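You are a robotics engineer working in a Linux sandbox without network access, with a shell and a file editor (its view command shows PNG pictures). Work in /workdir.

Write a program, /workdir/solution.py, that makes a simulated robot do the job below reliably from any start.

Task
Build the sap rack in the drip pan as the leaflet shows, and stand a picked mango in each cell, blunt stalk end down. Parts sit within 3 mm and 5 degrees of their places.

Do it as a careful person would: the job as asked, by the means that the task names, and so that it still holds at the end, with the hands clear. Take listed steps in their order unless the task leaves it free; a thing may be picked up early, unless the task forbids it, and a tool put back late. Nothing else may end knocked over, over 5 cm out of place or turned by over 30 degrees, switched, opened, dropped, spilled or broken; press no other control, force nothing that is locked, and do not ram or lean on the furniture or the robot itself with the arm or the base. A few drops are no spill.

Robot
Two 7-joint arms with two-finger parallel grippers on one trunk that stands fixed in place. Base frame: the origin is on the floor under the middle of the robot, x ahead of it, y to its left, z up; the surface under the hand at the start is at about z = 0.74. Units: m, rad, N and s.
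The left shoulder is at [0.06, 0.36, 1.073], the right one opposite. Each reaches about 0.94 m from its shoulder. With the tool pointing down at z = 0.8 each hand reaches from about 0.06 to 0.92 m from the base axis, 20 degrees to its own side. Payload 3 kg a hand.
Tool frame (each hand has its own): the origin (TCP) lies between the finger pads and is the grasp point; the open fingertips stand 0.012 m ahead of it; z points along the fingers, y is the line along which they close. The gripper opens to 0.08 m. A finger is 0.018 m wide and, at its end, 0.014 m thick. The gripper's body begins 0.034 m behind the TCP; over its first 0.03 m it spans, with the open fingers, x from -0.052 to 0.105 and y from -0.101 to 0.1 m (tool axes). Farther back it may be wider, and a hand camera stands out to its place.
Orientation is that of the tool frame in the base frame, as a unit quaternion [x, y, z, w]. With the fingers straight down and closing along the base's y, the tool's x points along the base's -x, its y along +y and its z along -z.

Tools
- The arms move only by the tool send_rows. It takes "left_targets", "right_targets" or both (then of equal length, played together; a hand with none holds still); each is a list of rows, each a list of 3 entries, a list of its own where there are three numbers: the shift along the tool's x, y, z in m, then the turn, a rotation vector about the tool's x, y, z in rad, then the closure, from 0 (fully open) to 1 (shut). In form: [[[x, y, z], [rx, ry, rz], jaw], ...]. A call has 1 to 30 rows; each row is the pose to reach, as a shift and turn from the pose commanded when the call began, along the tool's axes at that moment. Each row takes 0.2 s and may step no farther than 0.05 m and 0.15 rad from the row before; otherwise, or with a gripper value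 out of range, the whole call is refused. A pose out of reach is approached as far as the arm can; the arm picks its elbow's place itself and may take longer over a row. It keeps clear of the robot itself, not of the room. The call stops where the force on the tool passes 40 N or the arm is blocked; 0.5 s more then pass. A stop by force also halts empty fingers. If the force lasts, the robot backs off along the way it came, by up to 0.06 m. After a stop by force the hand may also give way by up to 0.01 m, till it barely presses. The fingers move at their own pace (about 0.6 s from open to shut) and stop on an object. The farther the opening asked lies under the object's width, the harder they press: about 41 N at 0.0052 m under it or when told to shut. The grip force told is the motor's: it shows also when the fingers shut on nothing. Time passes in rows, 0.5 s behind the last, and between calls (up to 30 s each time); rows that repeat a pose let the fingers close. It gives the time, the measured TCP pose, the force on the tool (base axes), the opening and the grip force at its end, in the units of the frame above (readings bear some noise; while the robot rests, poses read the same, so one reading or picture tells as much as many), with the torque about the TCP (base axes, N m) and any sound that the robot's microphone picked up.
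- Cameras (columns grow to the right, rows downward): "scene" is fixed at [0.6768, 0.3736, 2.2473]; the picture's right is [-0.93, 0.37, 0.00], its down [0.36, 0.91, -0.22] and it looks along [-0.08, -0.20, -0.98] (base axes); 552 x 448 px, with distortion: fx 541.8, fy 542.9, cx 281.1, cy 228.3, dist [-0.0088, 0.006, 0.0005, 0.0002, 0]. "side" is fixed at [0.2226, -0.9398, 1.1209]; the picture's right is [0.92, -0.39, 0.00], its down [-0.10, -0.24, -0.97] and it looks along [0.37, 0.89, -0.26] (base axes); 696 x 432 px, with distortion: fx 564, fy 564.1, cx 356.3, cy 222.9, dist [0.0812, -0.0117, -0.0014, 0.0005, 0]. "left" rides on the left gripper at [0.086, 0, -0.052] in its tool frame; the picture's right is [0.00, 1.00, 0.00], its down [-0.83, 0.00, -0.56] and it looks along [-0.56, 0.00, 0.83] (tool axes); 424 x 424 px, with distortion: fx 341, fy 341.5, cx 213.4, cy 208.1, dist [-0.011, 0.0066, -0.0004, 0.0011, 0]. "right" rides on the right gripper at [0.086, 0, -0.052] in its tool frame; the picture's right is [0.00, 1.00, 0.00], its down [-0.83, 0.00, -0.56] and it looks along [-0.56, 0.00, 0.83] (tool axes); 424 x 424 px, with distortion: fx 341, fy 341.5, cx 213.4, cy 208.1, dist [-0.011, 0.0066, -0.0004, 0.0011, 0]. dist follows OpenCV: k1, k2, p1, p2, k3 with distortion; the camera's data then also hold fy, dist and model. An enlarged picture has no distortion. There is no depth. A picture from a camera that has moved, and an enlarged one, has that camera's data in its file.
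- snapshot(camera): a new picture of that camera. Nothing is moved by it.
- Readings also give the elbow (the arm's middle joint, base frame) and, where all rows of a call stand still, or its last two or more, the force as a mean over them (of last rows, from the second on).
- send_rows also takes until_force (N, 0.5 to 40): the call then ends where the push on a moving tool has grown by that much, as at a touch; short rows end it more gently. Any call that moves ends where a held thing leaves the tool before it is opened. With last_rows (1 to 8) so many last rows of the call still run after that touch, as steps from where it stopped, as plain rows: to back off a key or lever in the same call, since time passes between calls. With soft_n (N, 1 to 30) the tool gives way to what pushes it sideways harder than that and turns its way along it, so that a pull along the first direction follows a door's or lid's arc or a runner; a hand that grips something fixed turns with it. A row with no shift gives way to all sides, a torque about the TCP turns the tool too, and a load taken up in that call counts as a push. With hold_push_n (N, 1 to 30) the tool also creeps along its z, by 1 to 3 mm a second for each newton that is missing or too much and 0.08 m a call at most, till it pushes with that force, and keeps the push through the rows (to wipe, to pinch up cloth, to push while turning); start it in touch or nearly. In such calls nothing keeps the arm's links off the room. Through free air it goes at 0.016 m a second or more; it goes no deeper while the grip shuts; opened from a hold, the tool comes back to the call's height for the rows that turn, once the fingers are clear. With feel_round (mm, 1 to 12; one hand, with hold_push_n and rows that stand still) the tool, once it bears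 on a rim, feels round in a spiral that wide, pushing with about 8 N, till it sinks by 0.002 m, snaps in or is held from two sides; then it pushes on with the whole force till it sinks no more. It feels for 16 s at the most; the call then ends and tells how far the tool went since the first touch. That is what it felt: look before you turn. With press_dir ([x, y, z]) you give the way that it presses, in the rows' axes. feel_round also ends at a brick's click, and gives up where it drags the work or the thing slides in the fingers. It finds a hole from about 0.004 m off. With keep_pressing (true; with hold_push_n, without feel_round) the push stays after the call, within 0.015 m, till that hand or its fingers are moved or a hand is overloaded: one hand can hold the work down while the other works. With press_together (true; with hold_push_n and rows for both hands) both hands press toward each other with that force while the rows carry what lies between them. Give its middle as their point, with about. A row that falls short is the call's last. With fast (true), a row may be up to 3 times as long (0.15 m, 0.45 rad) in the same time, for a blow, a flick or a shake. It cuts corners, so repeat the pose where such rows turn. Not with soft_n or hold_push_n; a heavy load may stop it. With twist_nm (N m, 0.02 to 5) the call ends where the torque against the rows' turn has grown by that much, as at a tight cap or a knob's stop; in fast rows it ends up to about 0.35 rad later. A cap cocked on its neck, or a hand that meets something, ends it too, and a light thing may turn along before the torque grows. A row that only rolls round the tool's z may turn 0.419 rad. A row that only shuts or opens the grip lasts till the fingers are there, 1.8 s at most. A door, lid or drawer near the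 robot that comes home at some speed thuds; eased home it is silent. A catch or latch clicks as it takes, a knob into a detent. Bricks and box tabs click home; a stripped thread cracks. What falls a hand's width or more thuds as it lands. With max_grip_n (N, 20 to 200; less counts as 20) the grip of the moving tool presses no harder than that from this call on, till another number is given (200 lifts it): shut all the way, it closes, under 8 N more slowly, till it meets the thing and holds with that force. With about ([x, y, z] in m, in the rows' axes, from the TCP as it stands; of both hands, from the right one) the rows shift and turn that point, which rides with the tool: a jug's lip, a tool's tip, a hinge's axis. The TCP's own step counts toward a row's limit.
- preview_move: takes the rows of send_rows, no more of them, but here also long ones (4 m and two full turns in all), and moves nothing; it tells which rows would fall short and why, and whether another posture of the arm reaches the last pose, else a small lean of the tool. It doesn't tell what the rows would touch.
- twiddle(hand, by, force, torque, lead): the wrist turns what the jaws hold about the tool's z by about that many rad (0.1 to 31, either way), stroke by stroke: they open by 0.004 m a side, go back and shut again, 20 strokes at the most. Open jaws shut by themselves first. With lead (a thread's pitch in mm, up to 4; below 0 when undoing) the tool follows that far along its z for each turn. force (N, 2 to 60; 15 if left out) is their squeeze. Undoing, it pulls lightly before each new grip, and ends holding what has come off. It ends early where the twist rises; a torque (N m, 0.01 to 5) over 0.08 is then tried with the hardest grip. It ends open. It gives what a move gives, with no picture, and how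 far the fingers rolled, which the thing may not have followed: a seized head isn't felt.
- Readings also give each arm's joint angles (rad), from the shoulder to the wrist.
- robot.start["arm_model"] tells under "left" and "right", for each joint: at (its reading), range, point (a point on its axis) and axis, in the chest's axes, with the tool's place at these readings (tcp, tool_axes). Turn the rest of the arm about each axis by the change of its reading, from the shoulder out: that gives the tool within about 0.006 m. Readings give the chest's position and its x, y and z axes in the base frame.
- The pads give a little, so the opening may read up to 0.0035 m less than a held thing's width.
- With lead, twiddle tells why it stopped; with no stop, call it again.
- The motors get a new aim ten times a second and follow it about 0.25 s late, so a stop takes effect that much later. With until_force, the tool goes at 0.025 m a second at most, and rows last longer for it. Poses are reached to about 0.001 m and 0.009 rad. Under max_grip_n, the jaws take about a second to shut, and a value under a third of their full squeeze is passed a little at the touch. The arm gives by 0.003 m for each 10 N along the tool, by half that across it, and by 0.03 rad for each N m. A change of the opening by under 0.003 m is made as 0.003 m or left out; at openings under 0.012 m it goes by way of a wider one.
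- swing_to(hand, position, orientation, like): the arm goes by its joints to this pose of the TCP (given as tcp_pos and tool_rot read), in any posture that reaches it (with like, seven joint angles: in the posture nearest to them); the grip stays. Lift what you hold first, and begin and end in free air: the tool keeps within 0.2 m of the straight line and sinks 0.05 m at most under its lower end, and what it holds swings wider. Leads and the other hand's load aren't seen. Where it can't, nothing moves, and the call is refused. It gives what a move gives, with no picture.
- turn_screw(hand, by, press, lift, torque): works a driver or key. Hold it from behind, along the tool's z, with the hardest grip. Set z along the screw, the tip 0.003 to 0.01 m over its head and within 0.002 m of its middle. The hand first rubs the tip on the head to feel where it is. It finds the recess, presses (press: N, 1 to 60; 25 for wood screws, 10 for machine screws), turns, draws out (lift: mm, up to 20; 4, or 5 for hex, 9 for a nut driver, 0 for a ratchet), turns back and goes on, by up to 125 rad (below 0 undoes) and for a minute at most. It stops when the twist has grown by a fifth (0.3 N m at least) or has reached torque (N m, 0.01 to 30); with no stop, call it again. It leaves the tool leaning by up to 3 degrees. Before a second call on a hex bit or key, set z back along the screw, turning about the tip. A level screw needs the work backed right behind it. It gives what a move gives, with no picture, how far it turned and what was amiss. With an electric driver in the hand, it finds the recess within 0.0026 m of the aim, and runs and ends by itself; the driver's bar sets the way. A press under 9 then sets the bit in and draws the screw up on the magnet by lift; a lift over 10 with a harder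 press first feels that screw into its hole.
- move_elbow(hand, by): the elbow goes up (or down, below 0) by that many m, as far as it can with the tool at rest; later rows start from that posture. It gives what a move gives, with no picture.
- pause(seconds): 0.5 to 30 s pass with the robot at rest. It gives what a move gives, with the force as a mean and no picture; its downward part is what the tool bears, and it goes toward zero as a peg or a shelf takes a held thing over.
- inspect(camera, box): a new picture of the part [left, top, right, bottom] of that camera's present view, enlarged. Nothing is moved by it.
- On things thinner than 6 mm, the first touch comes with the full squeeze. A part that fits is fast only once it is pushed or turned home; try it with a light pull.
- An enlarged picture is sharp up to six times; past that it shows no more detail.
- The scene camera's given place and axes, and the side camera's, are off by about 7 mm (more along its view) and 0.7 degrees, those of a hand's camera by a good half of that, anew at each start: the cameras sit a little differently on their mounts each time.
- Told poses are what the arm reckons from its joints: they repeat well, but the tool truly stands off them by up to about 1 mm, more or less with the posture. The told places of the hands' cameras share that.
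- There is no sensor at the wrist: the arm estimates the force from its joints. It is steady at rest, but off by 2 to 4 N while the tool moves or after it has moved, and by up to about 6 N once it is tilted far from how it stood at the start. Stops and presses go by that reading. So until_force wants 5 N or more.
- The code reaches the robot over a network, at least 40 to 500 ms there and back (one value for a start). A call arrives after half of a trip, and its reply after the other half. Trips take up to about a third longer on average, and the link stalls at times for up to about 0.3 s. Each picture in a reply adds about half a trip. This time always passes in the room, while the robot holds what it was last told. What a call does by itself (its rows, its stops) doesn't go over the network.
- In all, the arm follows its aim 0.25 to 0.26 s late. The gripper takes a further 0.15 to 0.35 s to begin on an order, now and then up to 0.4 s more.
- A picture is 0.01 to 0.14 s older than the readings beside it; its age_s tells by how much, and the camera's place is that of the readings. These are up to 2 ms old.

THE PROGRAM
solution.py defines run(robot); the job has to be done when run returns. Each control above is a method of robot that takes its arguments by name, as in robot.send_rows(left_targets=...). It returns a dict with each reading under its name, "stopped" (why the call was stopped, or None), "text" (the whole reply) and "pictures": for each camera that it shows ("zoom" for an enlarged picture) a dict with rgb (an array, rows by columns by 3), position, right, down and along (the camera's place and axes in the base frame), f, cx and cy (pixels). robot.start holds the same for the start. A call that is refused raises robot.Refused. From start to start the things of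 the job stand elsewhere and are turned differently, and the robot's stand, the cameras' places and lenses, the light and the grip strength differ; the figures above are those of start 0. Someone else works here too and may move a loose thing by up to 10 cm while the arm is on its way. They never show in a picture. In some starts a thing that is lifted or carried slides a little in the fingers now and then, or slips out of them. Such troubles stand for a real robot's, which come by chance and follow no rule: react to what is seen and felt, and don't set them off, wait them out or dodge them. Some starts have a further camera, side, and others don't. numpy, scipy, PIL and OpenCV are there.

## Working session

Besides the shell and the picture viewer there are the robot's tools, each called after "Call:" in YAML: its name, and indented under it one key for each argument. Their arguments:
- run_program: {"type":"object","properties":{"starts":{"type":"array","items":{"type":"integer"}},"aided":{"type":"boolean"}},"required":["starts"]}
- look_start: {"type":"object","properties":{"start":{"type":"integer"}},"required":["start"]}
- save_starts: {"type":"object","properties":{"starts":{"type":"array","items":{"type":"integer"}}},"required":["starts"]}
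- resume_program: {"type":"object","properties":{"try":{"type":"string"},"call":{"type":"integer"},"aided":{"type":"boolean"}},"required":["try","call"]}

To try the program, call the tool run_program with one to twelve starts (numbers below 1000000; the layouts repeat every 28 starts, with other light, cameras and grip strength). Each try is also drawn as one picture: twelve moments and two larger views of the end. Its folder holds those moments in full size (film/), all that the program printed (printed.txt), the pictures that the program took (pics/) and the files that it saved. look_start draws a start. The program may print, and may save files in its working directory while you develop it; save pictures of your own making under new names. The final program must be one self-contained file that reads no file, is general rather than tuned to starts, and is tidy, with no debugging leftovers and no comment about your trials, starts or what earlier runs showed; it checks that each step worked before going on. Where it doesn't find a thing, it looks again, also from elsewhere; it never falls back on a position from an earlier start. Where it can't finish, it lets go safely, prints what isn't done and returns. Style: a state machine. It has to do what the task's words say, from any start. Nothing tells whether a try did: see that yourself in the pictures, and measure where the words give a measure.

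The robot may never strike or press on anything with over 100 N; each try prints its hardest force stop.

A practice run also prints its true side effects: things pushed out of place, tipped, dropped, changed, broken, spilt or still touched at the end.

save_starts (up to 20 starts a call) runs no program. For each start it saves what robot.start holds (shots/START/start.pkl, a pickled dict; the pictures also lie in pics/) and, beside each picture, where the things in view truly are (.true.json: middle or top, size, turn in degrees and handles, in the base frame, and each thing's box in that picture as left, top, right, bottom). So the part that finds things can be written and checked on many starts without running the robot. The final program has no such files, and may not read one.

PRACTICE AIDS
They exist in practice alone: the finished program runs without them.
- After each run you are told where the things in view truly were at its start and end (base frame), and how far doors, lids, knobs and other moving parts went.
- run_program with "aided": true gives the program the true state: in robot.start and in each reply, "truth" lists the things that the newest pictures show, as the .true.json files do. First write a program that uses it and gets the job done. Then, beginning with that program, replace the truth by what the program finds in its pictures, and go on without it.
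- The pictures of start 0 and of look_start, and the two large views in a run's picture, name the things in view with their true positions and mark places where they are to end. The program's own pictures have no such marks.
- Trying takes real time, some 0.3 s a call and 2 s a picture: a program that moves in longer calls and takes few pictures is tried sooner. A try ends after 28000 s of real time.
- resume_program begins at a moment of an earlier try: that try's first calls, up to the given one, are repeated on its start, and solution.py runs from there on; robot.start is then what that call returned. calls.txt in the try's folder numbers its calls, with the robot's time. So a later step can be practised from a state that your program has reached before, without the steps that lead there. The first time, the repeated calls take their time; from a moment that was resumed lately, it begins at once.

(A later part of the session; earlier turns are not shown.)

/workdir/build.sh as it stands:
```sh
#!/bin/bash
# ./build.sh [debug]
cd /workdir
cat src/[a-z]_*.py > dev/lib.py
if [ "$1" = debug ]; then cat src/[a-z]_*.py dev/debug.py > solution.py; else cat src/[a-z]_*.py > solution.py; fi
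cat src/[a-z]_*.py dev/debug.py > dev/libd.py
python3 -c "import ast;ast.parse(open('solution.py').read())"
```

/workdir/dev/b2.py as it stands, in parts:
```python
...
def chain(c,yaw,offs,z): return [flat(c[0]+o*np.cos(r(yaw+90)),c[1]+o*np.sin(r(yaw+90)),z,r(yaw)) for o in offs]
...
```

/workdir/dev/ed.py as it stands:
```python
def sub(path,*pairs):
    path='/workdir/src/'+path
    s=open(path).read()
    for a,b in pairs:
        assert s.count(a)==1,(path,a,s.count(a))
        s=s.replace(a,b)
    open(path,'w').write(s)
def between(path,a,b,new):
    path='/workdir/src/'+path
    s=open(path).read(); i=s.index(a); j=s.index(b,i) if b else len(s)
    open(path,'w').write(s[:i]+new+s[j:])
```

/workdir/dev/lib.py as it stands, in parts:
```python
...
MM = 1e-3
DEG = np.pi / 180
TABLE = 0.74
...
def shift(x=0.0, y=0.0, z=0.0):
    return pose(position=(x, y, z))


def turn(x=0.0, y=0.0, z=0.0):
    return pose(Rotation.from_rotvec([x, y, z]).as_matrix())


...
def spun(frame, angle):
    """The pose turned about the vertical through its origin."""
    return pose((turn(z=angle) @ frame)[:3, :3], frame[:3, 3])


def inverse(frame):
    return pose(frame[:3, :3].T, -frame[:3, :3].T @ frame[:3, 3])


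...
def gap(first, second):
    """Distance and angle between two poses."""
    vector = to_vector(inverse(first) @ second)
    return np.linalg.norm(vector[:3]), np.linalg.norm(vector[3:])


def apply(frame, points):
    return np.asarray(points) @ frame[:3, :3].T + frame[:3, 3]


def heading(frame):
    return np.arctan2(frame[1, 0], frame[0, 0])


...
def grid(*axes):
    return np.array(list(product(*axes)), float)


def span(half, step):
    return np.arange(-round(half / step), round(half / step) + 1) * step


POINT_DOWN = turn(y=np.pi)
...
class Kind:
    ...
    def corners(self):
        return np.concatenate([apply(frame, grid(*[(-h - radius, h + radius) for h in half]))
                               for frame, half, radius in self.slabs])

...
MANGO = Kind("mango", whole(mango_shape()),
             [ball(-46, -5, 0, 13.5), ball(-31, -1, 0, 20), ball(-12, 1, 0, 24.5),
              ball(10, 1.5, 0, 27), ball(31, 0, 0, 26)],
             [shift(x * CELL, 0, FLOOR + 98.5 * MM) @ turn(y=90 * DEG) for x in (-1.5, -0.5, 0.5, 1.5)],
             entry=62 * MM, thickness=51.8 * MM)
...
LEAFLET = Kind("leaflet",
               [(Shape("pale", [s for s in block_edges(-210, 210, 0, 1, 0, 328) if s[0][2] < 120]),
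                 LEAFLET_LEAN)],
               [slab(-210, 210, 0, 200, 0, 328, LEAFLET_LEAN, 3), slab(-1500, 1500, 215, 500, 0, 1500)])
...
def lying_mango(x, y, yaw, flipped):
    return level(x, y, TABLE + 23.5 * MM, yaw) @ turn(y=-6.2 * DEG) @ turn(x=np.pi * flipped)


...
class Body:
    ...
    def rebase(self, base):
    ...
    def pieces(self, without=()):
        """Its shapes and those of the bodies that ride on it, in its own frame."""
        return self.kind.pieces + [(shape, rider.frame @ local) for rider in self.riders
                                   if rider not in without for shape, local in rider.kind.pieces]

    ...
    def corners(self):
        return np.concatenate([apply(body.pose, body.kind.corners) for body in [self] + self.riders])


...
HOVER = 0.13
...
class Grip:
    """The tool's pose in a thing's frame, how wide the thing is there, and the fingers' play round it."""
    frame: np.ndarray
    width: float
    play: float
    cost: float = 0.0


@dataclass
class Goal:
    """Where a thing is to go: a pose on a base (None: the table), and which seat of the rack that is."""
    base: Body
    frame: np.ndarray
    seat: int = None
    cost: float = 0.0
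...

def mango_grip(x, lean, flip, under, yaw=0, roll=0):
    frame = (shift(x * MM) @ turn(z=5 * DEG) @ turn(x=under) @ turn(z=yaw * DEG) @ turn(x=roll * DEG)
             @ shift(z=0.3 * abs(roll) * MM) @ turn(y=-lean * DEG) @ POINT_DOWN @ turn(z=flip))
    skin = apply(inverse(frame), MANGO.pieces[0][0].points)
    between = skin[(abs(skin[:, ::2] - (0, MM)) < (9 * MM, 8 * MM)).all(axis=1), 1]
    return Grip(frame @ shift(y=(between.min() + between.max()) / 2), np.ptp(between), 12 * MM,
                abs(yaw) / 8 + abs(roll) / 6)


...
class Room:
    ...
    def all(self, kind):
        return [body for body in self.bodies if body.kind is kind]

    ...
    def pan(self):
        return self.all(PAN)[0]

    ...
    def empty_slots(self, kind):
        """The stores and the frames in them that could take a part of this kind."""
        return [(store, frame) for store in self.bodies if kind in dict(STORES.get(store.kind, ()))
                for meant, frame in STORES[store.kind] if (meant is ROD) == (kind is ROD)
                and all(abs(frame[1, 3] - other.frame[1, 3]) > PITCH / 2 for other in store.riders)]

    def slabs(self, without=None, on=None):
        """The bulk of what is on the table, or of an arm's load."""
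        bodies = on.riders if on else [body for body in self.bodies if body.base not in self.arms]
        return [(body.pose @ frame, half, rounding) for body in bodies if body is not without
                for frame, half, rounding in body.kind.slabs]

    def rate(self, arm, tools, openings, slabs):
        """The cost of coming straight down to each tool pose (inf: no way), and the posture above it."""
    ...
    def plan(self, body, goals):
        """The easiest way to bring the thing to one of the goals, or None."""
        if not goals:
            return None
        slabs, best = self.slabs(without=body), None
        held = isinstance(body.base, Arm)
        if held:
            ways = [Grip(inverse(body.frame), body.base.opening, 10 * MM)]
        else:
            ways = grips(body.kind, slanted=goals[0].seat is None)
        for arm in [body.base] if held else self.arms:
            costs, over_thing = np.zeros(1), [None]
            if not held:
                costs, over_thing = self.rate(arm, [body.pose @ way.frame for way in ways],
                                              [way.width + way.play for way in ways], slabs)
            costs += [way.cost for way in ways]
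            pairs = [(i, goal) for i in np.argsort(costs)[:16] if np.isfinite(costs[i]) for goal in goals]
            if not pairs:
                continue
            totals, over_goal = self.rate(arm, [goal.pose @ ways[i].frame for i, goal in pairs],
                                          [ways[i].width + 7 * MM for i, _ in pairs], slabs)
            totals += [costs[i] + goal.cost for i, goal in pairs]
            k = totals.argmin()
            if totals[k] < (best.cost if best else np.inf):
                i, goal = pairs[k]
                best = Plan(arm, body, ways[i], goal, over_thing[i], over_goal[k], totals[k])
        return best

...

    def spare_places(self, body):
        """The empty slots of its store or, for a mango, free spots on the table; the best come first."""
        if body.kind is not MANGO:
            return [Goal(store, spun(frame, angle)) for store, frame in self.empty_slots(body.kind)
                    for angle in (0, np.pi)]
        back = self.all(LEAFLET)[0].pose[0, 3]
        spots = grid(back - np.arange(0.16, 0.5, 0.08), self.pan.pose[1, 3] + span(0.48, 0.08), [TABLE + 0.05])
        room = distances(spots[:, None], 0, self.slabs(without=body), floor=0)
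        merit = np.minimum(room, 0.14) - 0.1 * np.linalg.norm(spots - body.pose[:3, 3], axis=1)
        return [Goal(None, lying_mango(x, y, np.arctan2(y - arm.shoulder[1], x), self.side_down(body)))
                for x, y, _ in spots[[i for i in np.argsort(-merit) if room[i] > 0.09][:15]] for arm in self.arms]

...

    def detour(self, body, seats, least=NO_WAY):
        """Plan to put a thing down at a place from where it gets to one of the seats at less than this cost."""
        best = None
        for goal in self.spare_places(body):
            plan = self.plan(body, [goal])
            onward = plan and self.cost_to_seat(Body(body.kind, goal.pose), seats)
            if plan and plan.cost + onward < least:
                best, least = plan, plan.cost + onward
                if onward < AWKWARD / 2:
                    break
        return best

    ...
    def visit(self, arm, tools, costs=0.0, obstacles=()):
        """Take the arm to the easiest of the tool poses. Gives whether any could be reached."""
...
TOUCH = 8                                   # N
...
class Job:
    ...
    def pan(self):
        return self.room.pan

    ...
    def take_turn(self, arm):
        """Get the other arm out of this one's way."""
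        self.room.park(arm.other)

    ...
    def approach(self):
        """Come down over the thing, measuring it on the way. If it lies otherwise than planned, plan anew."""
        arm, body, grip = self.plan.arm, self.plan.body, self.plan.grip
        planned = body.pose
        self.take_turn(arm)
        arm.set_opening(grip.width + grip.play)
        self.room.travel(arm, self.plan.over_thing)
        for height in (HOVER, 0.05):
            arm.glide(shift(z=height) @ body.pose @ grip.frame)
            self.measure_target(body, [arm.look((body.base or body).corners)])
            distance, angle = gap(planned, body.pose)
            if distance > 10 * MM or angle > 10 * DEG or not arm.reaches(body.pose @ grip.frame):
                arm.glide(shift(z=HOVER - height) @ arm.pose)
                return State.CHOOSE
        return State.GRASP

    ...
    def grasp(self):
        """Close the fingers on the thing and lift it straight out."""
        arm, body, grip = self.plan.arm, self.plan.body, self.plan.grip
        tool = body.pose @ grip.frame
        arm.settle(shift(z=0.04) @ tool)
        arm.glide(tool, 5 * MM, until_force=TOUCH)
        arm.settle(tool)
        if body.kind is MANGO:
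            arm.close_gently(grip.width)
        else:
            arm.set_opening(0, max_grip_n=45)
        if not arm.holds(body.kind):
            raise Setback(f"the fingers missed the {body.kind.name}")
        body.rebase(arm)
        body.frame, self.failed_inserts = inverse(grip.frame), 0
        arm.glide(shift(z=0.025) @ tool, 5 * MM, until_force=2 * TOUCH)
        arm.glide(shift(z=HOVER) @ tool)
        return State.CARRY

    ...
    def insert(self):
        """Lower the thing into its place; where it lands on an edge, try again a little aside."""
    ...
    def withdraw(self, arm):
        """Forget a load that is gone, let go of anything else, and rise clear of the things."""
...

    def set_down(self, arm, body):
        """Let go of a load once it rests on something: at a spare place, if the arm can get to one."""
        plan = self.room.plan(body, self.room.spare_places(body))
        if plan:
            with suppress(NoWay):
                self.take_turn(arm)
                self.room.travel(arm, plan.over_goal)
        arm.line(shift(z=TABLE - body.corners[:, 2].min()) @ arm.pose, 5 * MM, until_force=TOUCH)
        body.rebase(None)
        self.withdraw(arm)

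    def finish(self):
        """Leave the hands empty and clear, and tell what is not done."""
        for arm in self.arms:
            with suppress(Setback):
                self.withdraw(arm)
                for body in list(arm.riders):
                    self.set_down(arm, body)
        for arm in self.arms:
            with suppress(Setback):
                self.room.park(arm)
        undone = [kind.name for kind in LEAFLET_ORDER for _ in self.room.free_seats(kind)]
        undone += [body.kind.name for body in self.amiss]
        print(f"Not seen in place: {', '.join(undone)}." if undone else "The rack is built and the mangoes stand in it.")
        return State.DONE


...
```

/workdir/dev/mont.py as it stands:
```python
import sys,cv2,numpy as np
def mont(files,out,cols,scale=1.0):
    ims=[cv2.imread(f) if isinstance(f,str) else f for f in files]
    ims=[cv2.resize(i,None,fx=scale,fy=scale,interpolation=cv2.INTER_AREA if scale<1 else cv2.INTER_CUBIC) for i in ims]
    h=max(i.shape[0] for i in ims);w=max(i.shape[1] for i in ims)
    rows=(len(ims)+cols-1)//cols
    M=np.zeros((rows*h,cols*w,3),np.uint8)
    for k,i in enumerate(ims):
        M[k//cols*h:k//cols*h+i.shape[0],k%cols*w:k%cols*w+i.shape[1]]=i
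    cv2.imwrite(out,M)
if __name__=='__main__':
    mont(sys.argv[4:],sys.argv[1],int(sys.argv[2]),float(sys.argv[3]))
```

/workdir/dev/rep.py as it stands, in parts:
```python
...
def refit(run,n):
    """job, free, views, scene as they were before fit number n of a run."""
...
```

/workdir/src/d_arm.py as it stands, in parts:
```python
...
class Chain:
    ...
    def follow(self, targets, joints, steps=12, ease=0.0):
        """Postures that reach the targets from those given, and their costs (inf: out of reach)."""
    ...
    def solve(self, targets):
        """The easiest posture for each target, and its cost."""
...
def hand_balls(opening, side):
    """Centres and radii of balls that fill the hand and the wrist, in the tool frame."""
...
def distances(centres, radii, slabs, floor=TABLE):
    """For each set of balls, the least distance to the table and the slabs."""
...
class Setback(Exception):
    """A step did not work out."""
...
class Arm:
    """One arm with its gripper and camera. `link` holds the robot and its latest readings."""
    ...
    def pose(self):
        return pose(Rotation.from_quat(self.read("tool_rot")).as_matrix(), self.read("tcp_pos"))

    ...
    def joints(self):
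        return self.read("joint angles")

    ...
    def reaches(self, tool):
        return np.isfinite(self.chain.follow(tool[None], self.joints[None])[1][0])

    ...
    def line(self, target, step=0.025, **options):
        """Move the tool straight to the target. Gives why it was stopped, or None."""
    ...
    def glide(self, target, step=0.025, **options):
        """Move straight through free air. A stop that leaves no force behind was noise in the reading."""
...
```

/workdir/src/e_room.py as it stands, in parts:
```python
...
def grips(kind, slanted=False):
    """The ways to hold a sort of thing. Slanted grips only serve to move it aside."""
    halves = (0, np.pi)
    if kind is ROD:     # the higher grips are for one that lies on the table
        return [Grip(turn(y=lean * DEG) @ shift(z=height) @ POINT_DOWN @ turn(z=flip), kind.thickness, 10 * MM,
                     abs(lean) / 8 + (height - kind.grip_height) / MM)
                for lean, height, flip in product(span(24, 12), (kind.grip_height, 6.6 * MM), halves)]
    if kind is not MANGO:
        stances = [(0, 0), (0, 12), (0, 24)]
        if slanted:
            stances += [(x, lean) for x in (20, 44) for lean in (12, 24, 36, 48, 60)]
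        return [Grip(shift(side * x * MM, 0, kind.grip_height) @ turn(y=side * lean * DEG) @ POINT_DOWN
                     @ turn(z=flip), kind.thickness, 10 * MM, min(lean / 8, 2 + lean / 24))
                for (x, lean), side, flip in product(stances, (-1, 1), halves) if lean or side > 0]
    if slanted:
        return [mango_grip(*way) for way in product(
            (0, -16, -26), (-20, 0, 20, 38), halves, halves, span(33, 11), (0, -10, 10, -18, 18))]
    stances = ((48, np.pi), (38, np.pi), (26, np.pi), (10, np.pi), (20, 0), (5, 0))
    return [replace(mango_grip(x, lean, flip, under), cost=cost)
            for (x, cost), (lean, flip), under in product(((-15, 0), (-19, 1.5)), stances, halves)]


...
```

```bash
cd /workdir; grep -n "plan .* mango" runs/028_start40/debug.txt | cut -c1-170; grep -n -A14 "plan left mango seat None" runs/024_start6/debug.txt | cut -c1-190 | head -60
```

```text
345:[417] plan left mango seat 3 cost 3.4 lean 5 x -19 camx -1.0 az 90 [-0.15  0.45  0.19  2.    1.37  1.52  0.79]
373:[461] plan right mango seat 2 cost 3.8 lean 26 x -15 camx 0.9 az -45 [ 0.22  0.7   0.29  1.48  0.94  1.37 -2.22]
405:[504] plan right mango seat 1 cost 4.2 lean 26 x -15 camx 0.9 az -45 [ 0.13  0.6   0.25  1.63  0.94  1.43 -2.31]
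413:[511] plan right mango seat 1 cost 4.2 lean 26 x -15 camx 0.9 az -45 [ 0.13  0.6   0.25  1.63  0.94  1.43 -2.31]
421:[518] plan right mango seat 1 cost 4.2 lean 26 x -15 camx 0.9 az -45 [ 0.13  0.6   0.25  1.63  0.94  1.43 -2.31]
451:[558] plan right mango seat 0 cost 3.3 lean 10 x -15 camx 1.0 az -75 [ 0.01  0.38  0.22  2.09  1.48  1.32 -2.53]
32:[31] plan left mango seat None cost 10.8 lean 28 x -13 camx 0.7 az 119 [ 1.01  0.71  0.07  1.52 -0.63  1.47 -0.85]
33-[31] == approach cpu 31s real 193s
34-[32] left at [781.2 421.9 990.9] F [-0.5 -1.2  0.5] w 0.074 g 0.0
35-[35] fit35 mango share 1.00 moved [-0.92 -0.99 -0.45  0.01 -0.43  0.64] at [884.57  63.58 762.95] -94.8
36-[37] fit36 mango share 0.99 moved [-0.09 -0.24  0.04  0.01 -0.26  0.09] at [884.33  63.69 762.99] -94.7
37-[37] == grasp cpu 32s real 196s
38-[41] left at [880.4  77.  764. ] F [-0.3 -3.8  0.4] w 0.074 g 0.0
39-[45] left at [880.9  77.7 764.1] F [-0.6 -2.6  1.7] w 0.0542 g 0.6
40-[46] left at [881.   77.7 764.1] F [ 0.1 -2.7  1.6] w 0.052 g 3.1
41-[47] left at [880.7  78.  764. ] F [-0.2 -1.7  1.5] w 0.0498 g 10.4
42-[48] left at [879.8  77.4 787.4] F [-0.8 -2.1 -0.6] w 0.0495 g 9.4
43-[49] == carry cpu 32s real 204s
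44-[55] right at [ 299.8 -579.9 1179.7] F [0.  0.1 0.5] w 0.08 g 0.2
45-[59] fit37 mango share 0.08 moved [-0.04  0.08  0.04  0.12  0.72  3.65] at [ 462.32 -107.41  892.75] 32.1
46-[59] fit38 mango share 0.31 moved [ 0.56  0.54 -0.54 -0.16  0.09  3.27] at [ 462.21 -106.99  890.18] 33.7
```

```bash
cd /workdir; cat > dev/m19.py <<'E'
import sys; sys.path.insert(0,'/workdir/dev')
from rep import *
for n in (194,196,198):
    job,free,views,B=refit('028_start29',n)
    m=list(free)[0]; arm=job.arms[0]
    g=mango_grip(-15,26,np.pi,0); g2=mango_grip(-15,26,np.pi,np.pi)
    for g in (g,g2):
        tool=m.pose@g.frame
        if gap(shift(z=HOVER)@tool,arm.pose)[1]<0.1:
            print('now',arm.joints); print('follow',arm.chain.follow(tool[None],arm.joints[None])); print('solve',arm.chain.solve(tool[None]))
print(arm.chain.low,arm.chain.high)
E
python3 dev/m19.py
```

```text
now [-0.53  0.45  0.21  2.16 -1.13 -0.02 -2.22]
follow (array([[ 0.23,  0.91, -0.64,  1.99, -1.02, -0.5 , -1.94]]), array([inf]))
solve (array([[-0.56,  0.8 ,  0.25,  1.83, -2.13,  0.05, -1.31]]), array([2.54]))
now [-0.53  0.45  0.21  2.15 -1.12 -0.02 -2.23]
follow (array([[ 0.23,  0.91, -0.63,  2.  , -1.01, -0.5 , -1.96]]), array([inf]))
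solve (array([[-0.57,  0.8 ,  0.26,  1.83, -2.14,  0.05, -1.3 ]]), array([2.54]))
now [-0.54  0.45  0.21  2.16 -1.12 -0.02 -2.24]
follow (array([[ 0.22,  0.9 , -0.62,  2.  , -0.98, -0.49, -2.  ]]), array([inf]))
solve (array([[-0.58,  0.8 ,  0.27,  1.83, -2.16,  0.05, -1.29]]), array([2.55]))
[-2.86 -1.73 -2.86  0.55 -2.86 -0.58 -3.65] [2.86 1.73 2.86 3.04 2.86 3.12 2.08]
```

```bash
cd /workdir; cp -r src /tmp/src_028
cd dev; cat > /tmp/e1.py <<'E'
from ed import *
sub('d_arm.py',("""        return np.isfinite(self.chain.follow(tool[None], self.joints[None])[1][0])""","""        return np.isfinite(self.chain.solve(tool[None])[1][0])"""))
sub('e_room.py',
('''    play: float
    cost: float = 0.0


@dataclass
class Goal:''','''    play: float
    cost: float = 0.0
    askew: np.ndarray = None    # the pose in which the fingers come down, if closing them turns the thing

    def on(self, body):
        return body.pose @ (self.frame if self.askew is None else self.askew)


@dataclass
class Goal:'''),
("[body.pose @ way.frame for way in ways]","[way.on(body) for way in ways]"),
)
between('e_room.py','def mango_grip(','@cache','''def across_mango(x, lean, flip, under, yaw, roll):
    """The tool's pose with the fingers on both sides of a mango, and the mango's width between them."""
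    frame = (shift(x * MM) @ turn(z=5 * DEG) @ turn(x=under) @ turn(z=yaw * DEG) @ turn(x=roll * DEG)
             @ shift(z=0.3 * abs(roll) * MM) @ turn(y=-lean * DEG) @ POINT_DOWN @ turn(z=flip))
    skin = apply(inverse(frame), MANGO.pieces[0][0].points)
    between = skin[(abs(skin[:, ::2] - (0, MM)) < (9 * MM, 8 * MM)).all(axis=1), 1]
    return frame @ shift(y=(between.min() + between.max()) / 2), np.ptp(between)


def mango_grip(x, lean, flip, under, yaw=0, roll=0):
    """Fingers that come down askew turn a mango into line with them; near its tip they may squeeze it out."""
    frame, width = across_mango(x, lean, flip, under, 0, roll)
    askew, breadth = across_mango(x, lean, flip, under, yaw, roll)
    return Grip(frame, width, breadth - width + 12 * MM, abs(yaw) / 8 * (1 + (x < -20)) + abs(roll) / 6, askew)


''')
between('e_room.py','    def spare_places(','    def detour(','''    def free_spots(self, body):
        """Places on the table with room for a thing; the best come first."""
        back = self.all(LEAFLET)[0].pose[0, 3]
        spots = grid(back - np.arange(0.16, 0.5, 0.08), self.pan.pose[1, 3] + span(0.48, 0.08), [TABLE + 0.05])
        room = distances(spots[:, None], 0, self.slabs(without=body), floor=0)
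        merit = np.minimum(room, 0.14) - 0.1 * np.linalg.norm(spots - body.pose[:3, 3], axis=1)
        return spots[[i for i in np.argsort(-merit) if room[i] > 0.09][:15], :2]

    def spare_places(self, body):
        """The empty slots of its store or, for a mango, free spots on the table."""
        if body.kind is not MANGO:
            return [Goal(store, spun(frame, angle)) for store, frame in self.empty_slots(body.kind)
                    for angle in (0, np.pi)]
        roll = np.pi * (body.pose[2, 2] < 0)
        if body.base in self.arms:      # with the fingers level, however it has rolled between them
            roll = np.arctan2(-body.frame[2, 1], -body.frame[2, 2])
        return [Goal(None, lying_mango(x, y, np.arctan2(y - arm.shoulder[1], x), False) @ turn(x=roll))
                for x, y in self.free_spots(body) for arm in self.arms]

''')
sub('f_job.py',
("arm.glide(shift(z=height) @ body.pose @ grip.frame)","arm.glide(shift(z=height) @ grip.on(body))"),
("not arm.reaches(body.pose @ grip.frame)","not arm.reaches(grip.on(body))"),
("        tool = body.pose @ grip.frame\n","        tool = grip.on(body)\n"))
between('f_job.py','    def set_down(','    def finish(','''    def set_down(self, arm, body):
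        """Let go of a load once it rests on something: in a spare place, or anywhere on the table."""
        room = self.room
        self.take_turn(arm)
        plan = room.plan(body, room.spare_places(body))
        spare = [shift(z=HOVER) @ plan.goal.pose @ inverse(body.frame)] if plan else []
        anywhere = [pose(arm.pose[:3, :3], (x, y, TABLE + 2 * HOVER)) for x, y in room.free_spots(body)]
        any(room.visit(arm, tools) for tools in (spare, anywhere) if tools)
        drop = body.corners[:, 2].min() - TABLE + 0.02
        if not arm.line(shift(z=-drop) @ arm.pose, 5 * MM, until_force=TOUCH):
            raise Setback(f"there is nothing to set the {body.kind.name} down on")
        body.rebase(None)
        self.withdraw(arm)

''')
E
python3 /tmp/e1.py; cd ..; ./build.sh debug
cat > dev/m16.py <<'E'
import sys; sys.path.insert(0,'/workdir/dev')
from rep import *
import lib,time
job,free,views,B=refit('028_start34',84)
room=job.room; m=list(free)[0]; print(m.pose[:3,3],heading(m.pose)/DEG)
ways=list(product((-26,-16,-8,0,10),(-38,-20,0,20,30,38,48),(0,np.pi),(0,np.pi),span(33,11),(0,-10,10,-18,18)))
G=[mango_grip(*w) for w in ways]; slabs=room.slabs(without=m)
for arm in job.arms:
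    t=time.time(); c,p=room.rate(arm,[g.on(m) for g in G],[g.width+g.play for g in G],slabs); print(arm.name,np.isfinite(c).sum(),time.time()-t)
    for i in np.argsort(c+[g.cost for g in G])[:24]:
        if np.isfinite(c[i]):
            tool=G[i].on(m); q=arm.chain.solve(tool[None])[0][0]; hb=hand_balls(G[i].width+G[i].play,arm.side)
            print(np.round(ways[i]),f'{c[i]:.1f} +{G[i].cost:.1f} w{G[i].width/MM:.0f}+{G[i].play/MM:.0f} elbow {q[3]:.2f} q1 {q[1]:.2f}', f'room {distances(apply(tool,hb[:,:3]),hb[:,3],slabs)/MM:.1f}', f'table {distances(apply(tool,hb[:,:3]),hb[:,3],[])/MM:.1f}')
E
python3 dev/m16.py
```

```text
[0.88 0.06 0.76] -94.82590467461054Traceback (most recent call last):
  File "/tmp/e1.py", line 1, in <module>
    from ed import *
ModuleNotFoundError: No module named 'ed'
Traceback (most recent call last):
  File "/workdir/dev/m16.py", line 9, in <module>
    t=time.time(); c,p=room.rate(arm,[g.on(m) for g in G],[g.width+g.play for g in G],slabs); print(arm.name,np.isfinite(c).sum(),time.time()-t)
                                      ^^^^
AttributeError: 'Grip' object has no attribute 'on'
```

```bash
cd /workdir/dev; python3 - < /tmp/e1.py; cd ..; ./build.sh debug; python3 dev/m16.py
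```

```text
[0.88 0.06 0.76] -94.82590467461054
right 0 0.17097091674804688
left 25 0.9737153053283691
[-16.  48.   3.   0.  33.   0.] 3.1 +4.1 w53+28 elbow 0.77 q1 1.43 room 6.3 table 6.3
[-8. 48.  3.  0. 33.  0.] 3.8 +4.1 w55+31 elbow 0.74 q1 1.45 room 7.1 table 7.1
[-16.  48.   3.   0.  22.  10.] 3.9 +4.4 w53+19 elbow 0.74 q1 1.45 room 4.6 table 4.6
[-16.  38.   3.   0.  22.  10.] 4.0 +4.4 w53+19 elbow 0.74 q1 1.43 room 4.4 table 4.4
[-8. 48.  3.  0. 22. 10.] 4.2 +4.4 w55+21 elbow 0.70 q1 1.47 room 5.4 table 5.4
[-8. 38.  3.  0. 22. 10.] 4.3 +4.4 w55+22 elbow 0.70 q1 1.45 room 5.1 table 5.1
[10. 38.  3.  0. 33. 10.] 4.0 +5.8 w58+32 elbow 0.73 q1 1.44 room 4.8 table 7.7
[ 0. 38.  3.  0. 33. 10.] 4.6 +5.8 w56+32 elbow 0.79 q1 1.41 room 2.7 table 6.3
[-26.  48.   3.   0.  33.   0.] 2.6 +8.2 w50+24 elbow 0.81 q1 1.41 room 5.3 table 5.3
[ 0 30  0  0 33 10] 5.2 +5.8 w56+32 elbow 0.73 q1 1.43 room 2.6 table 2.6
[-26.  48.   3.   0.  22.  10.] 4.0 +7.2 w50+16 elbow 0.78 q1 1.43 room 3.6 table 3.6
[-26.  38.   3.   0.  22.  10.] 4.1 +7.2 w50+17 elbow 0.78 q1 1.41 room 3.3 table 3.3
[-8. 38.  3.  0. 33. 10.] 5.5 +5.8 w55+31 elbow 0.83 q1 1.39 room 1.5 table 5.3
[-8 30  0  0 11 18] 7.2 +4.4 w54+15 elbow 0.72 q1 1.44 room 1.3 table 1.3
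[-26.  38.   3.   0.  33.   0.] 3.4 +8.2 w50+25 elbow 0.76 q1 1.41 room 5.5 table 5.5
[-8 30  0  0 33 10] 6.0 +5.8 w55+30 elbow 0.78 q1 1.41 room 1.4 table 1.4
[-8. 30.  3.  0. 11. 18.] 7.5 +4.4 w54+15 elbow 0.71 q1 1.44 room 1.3 table 1.3
[-26.  30.   3.   0.  22.  10.] 4.9 +7.2 w50+16 elbow 0.72 q1 1.42 room 3.4 table 3.4
[-16  30   0   0  11  18] 7.9 +4.4 w53+14 elbow 0.75 q1 1.42 room 0.6 table 0.6
[-16.  30.   3.   0.  11.  18.] 8.0 +4.4 w53+14 elbow 0.74 q1 1.42 room 0.8 table 0.8
[-16.  38.   3.   0.  11.  18.] 8.1 +4.4 w52+14 elbow 0.73 q1 1.44 room 0.8 table 0.8
[-16  20   0   0  22  18] 7.3 +5.8 w52+18 elbow 0.78 q1 1.39 room 0.6 table 0.6
[ 0 20  0  0 33 18] 6.4 +7.1 w56+29 elbow 0.71 q1 1.42 room 1.8 table 1.8
[-26.  38.   3.   0.  33.  10.] 4.9 +9.9 w50+25 elbow 0.90 q1 1.36 room 1.5 table 3.3
```

```bash
cd /workdir/dev; python3 - <<'E'
from ed import *
sub('e_room.py',
("""    return Grip(frame, width, breadth - width + 12 * MM, abs(yaw) / 8 * (1 + (x < -20)) + abs(roll) / 6, askew)""",
"""    return Grip(frame, width, breadth - width + 12 * MM, (yaw / 14) ** 2 * (1 + (x < -20)) + abs(roll) / 6, askew)"""),
("""        return [mango_grip(*way) for way in product(
            (0, -16, -26), (-20, 0, 20, 38), halves, halves, span(33, 11), (0, -10, 10, -18, 18))]
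""","""        ways = [mango_grip(*way) for way in product(
            (0, -16, -26), (-20, 0, 20, 38, 48), halves, halves, span(33, 11), (0, -10, 10, -18, 18))]
        return [way for way in ways if way.width + way.play < Arm.WIDE + 2 * MM]
"""))
E
cd ..; ./build.sh debug; python3 dev/feas.py 6 1
```

```text
6 26s manNl:13 pla0r:0 pla1r:0 rod0l:0 rod1l:1 rai0l:0 rai1l:1 div0r:0 div1r:0 div2r:0 man3r:4 man2l:2 man1r:5 man0r:5
1 21s pla0r:0 pla1r:0 divNr:2 rod1l:0 rod0l:1 rai0l:0 rai1l:1 div0r:0 div1r:0 div2r:0 man0r:4 man1r:6 man2r:5 man3r:3
```

Call:
run_program:
  starts: [34,29,62,90,47,38]
  aided: true

```text
start 34: the program ran to its end; ended at 1124 s after 647 calls; force stops 0; side effects: none; picture: runs/029_start34/film.png
truly, at the start (base frame, m): drip pan middle [0.63, 0.054, 0.753], turned 157.0 degrees; end plate middle [0.663, -0.258, 0.795], turned 1.0 degrees; end plate middle [0.664, -0.3, 0.795], turned 1.0 degrees; cell divider middle [0.659, -0.132, 0.766], turned 1.0 degrees; cell divider middle [0.66, -0.174, 0.766], turned 1.0 degrees; cell divider middle [0.662, -0.216, 0.766], turned 1.0 degrees; bearer rod middle [0.724, 0.407, 0.761], turned -72.0 degrees; side rail middle [0.804, 0.433, 0.766], turned -72.0 degrees; bearer rod middle [0.764, 0.42, 0.761], turned -72.0 degrees; side rail middle [0.844, 0.447, 0.766], turned -72.0 degrees; picked mango middle [0.808, -0.169, 0.763], turned -8.0 degrees; picked mango middle [0.853, -0.261, 0.763], turned 4.0 degrees; picked mango middle [0.811, -0.378, 0.763], turned -24.0 degrees; picked mango middle [0.885, 0.062, 0.763], turned -94.0 degrees; plate stand middle [0.662, -0.216, 0.75], turned -89.0 degrees; rail rest middle [0.784, 0.427, 0.751], turned -72.0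 degrees
truly, at the end (base frame, m): drip pan middle [0.63, 0.054, 0.753], turned 157.0 degrees; end plate middle [0.757, 0.0, 0.792], turned 67.0 degrees; end plate middle [0.503, 0.108, 0.792], turned 67.0 degrees; cell divider middle [0.567, 0.081, 0.822], turned 66.0 degrees; cell divider middle [0.694, 0.027, 0.822], turned 67.0 degrees; cell divider middle [0.631, 0.054, 0.822], turned 67.0 degrees; bearer rod middle [0.638, 0.07, 0.784], turned -23.0 degrees; side rail middle [0.644, 0.086, 0.822], turned -23.0 degrees; bearer rod middle [0.624, 0.037, 0.784], turned -23.0 degrees; side rail middle [0.617, 0.022, 0.821], turned -23.0 degrees; picked mango middle [0.598, 0.077, 0.839], turned -64.0 degrees; picked mango middle [0.667, 0.048, 0.838], turned -107.0 degrees; picked mango middle [0.723, 0.023, 0.839], turned -55.0 degrees; picked mango middle [0.537, 0.097, 0.838], turned -90.0 degrees
The rack is built and the mangoes stand in it.

start 29: the program ran to its end; ended at 1123 s after 607 calls; force stops 0; side effects: none; picture: runs/029_start29/film.png
truly, at the start (base frame, m): drip pan middle [0.602, -0.063, 0.753], turned -98.0 degrees; end plate middle [0.513, -0.416, 0.795], turned -19.0 degrees; end plate middle [0.499, -0.455, 0.795], turned -19.0 degrees; cell divider middle [0.554, -0.297, 0.766], turned -19.0 degrees; cell divider middle [0.54, -0.336, 0.766], turned -19.0 degrees; cell divider middle [0.526, -0.376, 0.766], turned -19.0 degrees; bearer rod middle [0.688, 0.311, 0.761], turned -74.0 degrees; side rail middle [0.769, 0.334, 0.766], turned -74.0 degrees; bearer rod middle [0.728, 0.323, 0.761], turned -74.0 degrees; side rail middle [0.81, 0.345, 0.766], turned -74.0 degrees; picked mango middle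 [0.77, -0.259, 0.763], turned 3.0 degrees; picked mango middle [0.711, -0.374, 0.763], turned -5.0 degrees; picked mango middle [0.691, -0.48, 0.763], turned -13.0 degrees; picked mango middle [0.773, -0.113, 0.763], turned -59.0 degrees; plate stand middle [0.526, -0.376, 0.75], turned -109.0 degrees; rail rest middle [0.749, 0.329, 0.751], turned -74.0 degrees
truly, at the end (base frame, m): drip pan middle [0.602, -0.063, 0.753], turned -98.0 degrees; end plate middle [0.583, -0.2, 0.792], turned -8.0 degrees; end plate middle [0.62, 0.074, 0.792], turned 172.0 degrees; cell divider middle [0.611, 0.005, 0.822], turned -8.0 degrees; cell divider middle [0.592, -0.132, 0.821], turned -8.0 degrees; cell divider middle [0.602, -0.063, 0.821], turned -8.0 degrees; bearer rod middle [0.619, -0.066, 0.784], turned -98.0 degrees; side rail middle [0.636, -0.068, 0.821], turned -98.0 degrees; bearer rod middle [0.584, -0.06, 0.784], turned -98.0 degrees; side rail middle [0.567, -0.058, 0.821], turned -98.0 degrees; picked mango middle [0.592, -0.171, 0.841], turned 108.0 degrees; picked mango middle [0.599, -0.096, 0.84], turned -21.0 degrees; picked mango middle [0.609, -0.029, 0.84], turned -66.0 degrees; picked mango middle [0.614, 0.035, 0.838], turned 72.0 degrees
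The rack is built and the mangoes stand in it.

start 62: the program ran to its end; ended at 1058 s after 633 calls; force stops 0; side effects: none; picture: runs/029_start62/film.png
truly, at the start (base frame, m): drip pan middle [0.63, 0.054, 0.753], turned 157.0 degrees; end plate middle [0.663, -0.257, 0.795], turned 1.0 degrees; end plate middle [0.664, -0.299, 0.795], turned 1.0 degrees; cell divider middle [0.66, -0.132, 0.766], turned 1.0 degrees; cell divider middle [0.661, -0.173, 0.766], turned 1.0 degrees; cell divider middle [0.662, -0.215, 0.766], turned 1.0 degrees; bearer rod middle [0.724, 0.407, 0.761], turned -72.0 degrees; side rail middle [0.804, 0.434, 0.766], turned -72.0 degrees; bearer rod middle [0.763, 0.42, 0.761], turned -72.0 degrees; side rail middle [0.844, 0.447, 0.766], turned -72.0 degrees; picked mango middle [0.808, -0.168, 0.763], turned -8.0 degrees; picked mango middle [0.853, -0.261, 0.763], turned 4.0 degrees; picked mango middle [0.811, -0.378, 0.763], turned -24.0 degrees; picked mango middle [0.885, 0.062, 0.763], turned -94.0 degrees; rail rest middle [0.784, 0.427, 0.751], turned -72.0 degrees; plate stand middle [0.662, -0.215, 0.75], turned -89.0 degrees
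truly, at the end (base frame, m): drip pan middle [0.63, 0.054, 0.753], turned 157.0 degrees; end plate middle [0.504, 0.109, 0.792], turned 67.0 degrees; end plate middle [0.757, -0.001, 0.792], turned 67.0 degrees; cell divider middle [0.63, 0.054, 0.822], turned 66.0 degrees; cell divider middle [0.567, 0.081, 0.822], turned 66.0 degrees; cell divider middle [0.694, 0.027, 0.822], turned 66.0 degrees; bearer rod middle [0.638, 0.07, 0.784], turned -23.0 degrees; side rail middle [0.616, 0.022, 0.821], turned -23.0 degrees; bearer rod middle [0.624, 0.038, 0.784], turned -23.0 degrees; side rail middle [0.644, 0.086, 0.822], turned -23.0 degrees; picked mango middle [0.665, 0.038, 0.838], turned 140.0 degrees; picked mango middle [0.723, 0.023, 0.838], turned -49.0 degrees; picked mango middle [0.596, 0.078, 0.839], turned -58.0 degrees; picked mango middle [0.534, 0.097, 0.838], turned -37.0 degrees
The rack is built and the mangoes stand in it.

start 90: the program ran to its end; ended at 1040 s after 680 calls; force stops 0; side effects: none; picture: runs/029_start90/film.png
truly, at the start (base frame, m): drip pan middle [0.63, 0.054, 0.753], turned 157.0 degrees; end plate middle [0.663, -0.258, 0.795], turned 1.0 degrees; end plate middle [0.664, -0.3, 0.795], turned 1.0 degrees; cell divider middle [0.659, -0.132, 0.766], turned 1.0 degrees; cell divider middle [0.66, -0.174, 0.766], turned 1.0 degrees; cell divider middle [0.662, -0.216, 0.766], turned 1.0 degrees; bearer rod middle [0.724, 0.407, 0.761], turned -72.0 degrees; side rail middle [0.804, 0.433, 0.766], turned -72.0 degrees; bearer rod middle [0.764, 0.42, 0.761], turned -72.0 degrees; side rail middle [0.844, 0.447, 0.766], turned -72.0 degrees; picked mango middle [0.808, -0.169, 0.763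], turned -8.0 degrees; picked mango middle [0.853, -0.261, 0.763], turned 4.0 degrees; picked mango middle [0.811, -0.378, 0.763], turned -24.0 degrees; picked mango middle [0.885, 0.062, 0.763], turned -94.0 degrees; plate stand middle [0.662, -0.216, 0.75], turned -89.0 degrees; rail rest middle [0.784, 0.427, 0.751], turned -72.0 degrees
truly, at the end (base frame, m): drip pan middle [0.63, 0.053, 0.753], turned 157.0 degrees; end plate middle [0.503, 0.107, 0.792], turned -113.0 degrees; end plate middle [0.757, 0.0, 0.792], turned 67.0 degrees; cell divider middle [0.567, 0.081, 0.821], turned -113.0 degrees; cell divider middle [0.63, 0.054, 0.822], turned -113.0 degrees; cell divider middle [0.693, 0.027, 0.821], turned -113.0 degrees; bearer rod middle [0.638, 0.07, 0.784], turned -23.0 degrees; side rail middle [0.616, 0.022, 0.821], turned -23.0 degrees; bearer rod middle [0.624, 0.037, 0.784], turned -23.0 degrees; side rail middle [0.644, 0.086, 0.821], turned -23.0 degrees; picked mango middle [0.659, 0.05, 0.838], turned -51.0 degrees; picked mango middle [0.73, 0.02, 0.839], turned -119.0 degrees; picked mango middle [0.601, 0.067, 0.838], turned 106.0 degrees; picked mango middle [0.533, 0.095, 0.84], turned -113.0 degrees
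grasp: a thing has slipped out of the fingers
The rack is built and the mangoes stand in it.

start 47: the program ran to its end; ended at 506 s after 286 calls; force stops 0; side effects: none; picture: runs/029_start47/film.png
truly, at the start (base frame, m): drip pan middle [0.609, 0.08, 0.753], turned -100.0 degrees; end plate middle [0.639, -0.294, 0.795], turned -2.0 degrees; end plate middle [0.637, -0.336, 0.795], turned -2.0 degrees; cell divider middle [0.644, -0.168, 0.766], turned -2.0 degrees; cell divider middle [0.642, -0.21, 0.766], turned -2.0 degrees; cell divider middle [0.64, -0.252, 0.766], turned -2.0 degrees; bearer rod middle [0.694, 0.425, 0.761], turned -99.0 degrees; side rail middle [0.777, 0.412, 0.766], turned -99.0 degrees; bearer rod middle [0.735, 0.419, 0.761], turned -99.0 degrees; side rail middle [0.819, 0.405, 0.766], turned -99.0 degrees; picked mango middle [0.788, -0.101, 0.763], turned -20.0 degrees; picked mango middle [0.814, -0.193, 0.763], turned 0.0 degrees; picked mango middle [0.933, -0.298, 0.763], turned 34.0 degrees; picked mango middle [0.758, 0.144, 0.763], turned -89.0 degrees; rail rest middle [0.757, 0.415, 0.751], turned -99.0 degrees; plate stand middle [0.64, -0.252, 0.75], turned -92.0 degrees
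truly, at the end (base frame, m): drip pan middle [0.609, 0.08, 0.753], turned -100.0 degrees; end plate middle [0.639, -0.294, 0.795], turned -2.0 degrees; end plate middle [0.637, -0.336, 0.795], turned -2.0 degrees; cell divider middle [0.644, -0.168, 0.766], turned -2.0 degrees; cell divider middle [0.642, -0.21, 0.766], turned -2.0 degrees; cell divider middle [0.64, -0.252, 0.766], turned -2.0 degrees; bearer rod middle [0.694, 0.425, 0.761], turned -99.0 degrees; side rail middle [0.777, 0.412, 0.766], turned -99.0 degrees; bearer rod middle [0.735, 0.419, 0.761], turned -99.0 degrees; side rail middle [0.819, 0.405, 0.766], turned -99.0 degrees; picked mango middle [0.788, -0.101, 0.763], turned -20.0 degrees; picked mango middle [0.814, -0.193, 0.763], turned 0.0 degrees; picked mango middle [0.933, -0.298, 0.763], turned 34.0 degrees; picked mango middle [0.576, 0.399, 0.763], turned -5.0 degrees
choose: there is no way to put the mango down
choose: there is no way to put the mango down
choose: there is no way to put the mango down
choose: there is no way to put the mango down
choose: there is no way to put the mango down
choose: there is no way to put the mango down
choose: there is no way to put the mango down
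choose: there is no way to put the mango down
choose: there is no way to put the mango down
choose: there is no way to put the mango down
choose: there is no way to put the mango down
choose: there is no way to put the mango down
choose: there is no way to put the mango down
Not seen in place: end plate, end plate, bearer rod, bearer rod, side rail, side rail, cell divider, cell divider, cell divider, mango, mango, mango, mango.

start 38: the program ran to its end; ended at 945 s after 602 calls; force stops 0; side effects: none; picture: runs/029_start38/film.png
truly, at the start (base frame, m): drip pan middle [0.51, 0.015, 0.753], turned -38.0 degrees; end plate middle [0.543, -0.372, 0.795], turned 12.0 degrees; end plate middle [0.552, -0.413, 0.795], turned 12.0 degrees; cell divider middle [0.517, -0.248, 0.766], turned 12.0 degrees; cell divider middle [0.525, -0.289, 0.766], turned 12.0 degrees; cell divider middle [0.534, -0.331, 0.766], turned 12.0 degrees; bearer rod middle [0.624, 0.33, 0.761], turned -72.0 degrees; side rail middle [0.704, 0.356, 0.766], turned -72.0 degrees; bearer rod middle [0.664, 0.343, 0.761], turned -72.0 degrees; side rail middle [0.744, 0.369, 0.766], turned -72.0 degrees; picked mango middle [0.714, -0.228, 0.763], turned 16.0 degrees; picked mango middle [0.717, -0.325, 0.763], turned 1.0 degrees; picked mango middle [0.699, -0.465, 0.763], turned 23.0 degrees; picked mango middle [0.758, -0.02, 0.763], turned -52.0 degrees; plate stand middle [0.534, -0.331, 0.75], turned -78.0 degrees; rail rest middle [0.684, 0.349, 0.751], turned -72.0 degrees
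truly, at the end (base frame, m): drip pan middle [0.51, 0.015, 0.753], turned -38.0 degrees; end plate middle [0.401, 0.1, 0.792], turned 52.0 degrees; end plate middle [0.618, -0.071, 0.792], turned 52.0 degrees; cell divider middle [0.455, 0.057, 0.822], turned 53.0 degrees; cell divider middle [0.51, 0.014, 0.822], turned 52.0 degrees; cell divider middle [0.564, -0.029, 0.822], turned 52.0 degrees; bearer rod middle [0.521, 0.028, 0.784], turned -38.0 degrees; side rail middle [0.531, 0.042, 0.822], turned -38.0 degrees; bearer rod middle [0.499, 0.0, 0.784], turned -38.0 degrees; side rail middle [0.488, -0.013, 0.821], turned -38.0 degrees; picked mango middle [0.599, -0.049, 0.841], turned -145.0 degrees; picked mango middle [0.482, 0.04, 0.839], turned -38.0 degrees; picked mango middle [0.532, -0.002, 0.839], turned -21.0 degrees; picked mango middle [0.425, 0.082, 0.838], turned -50.0 degrees
The rack is built and the mangoes stand in it.
```

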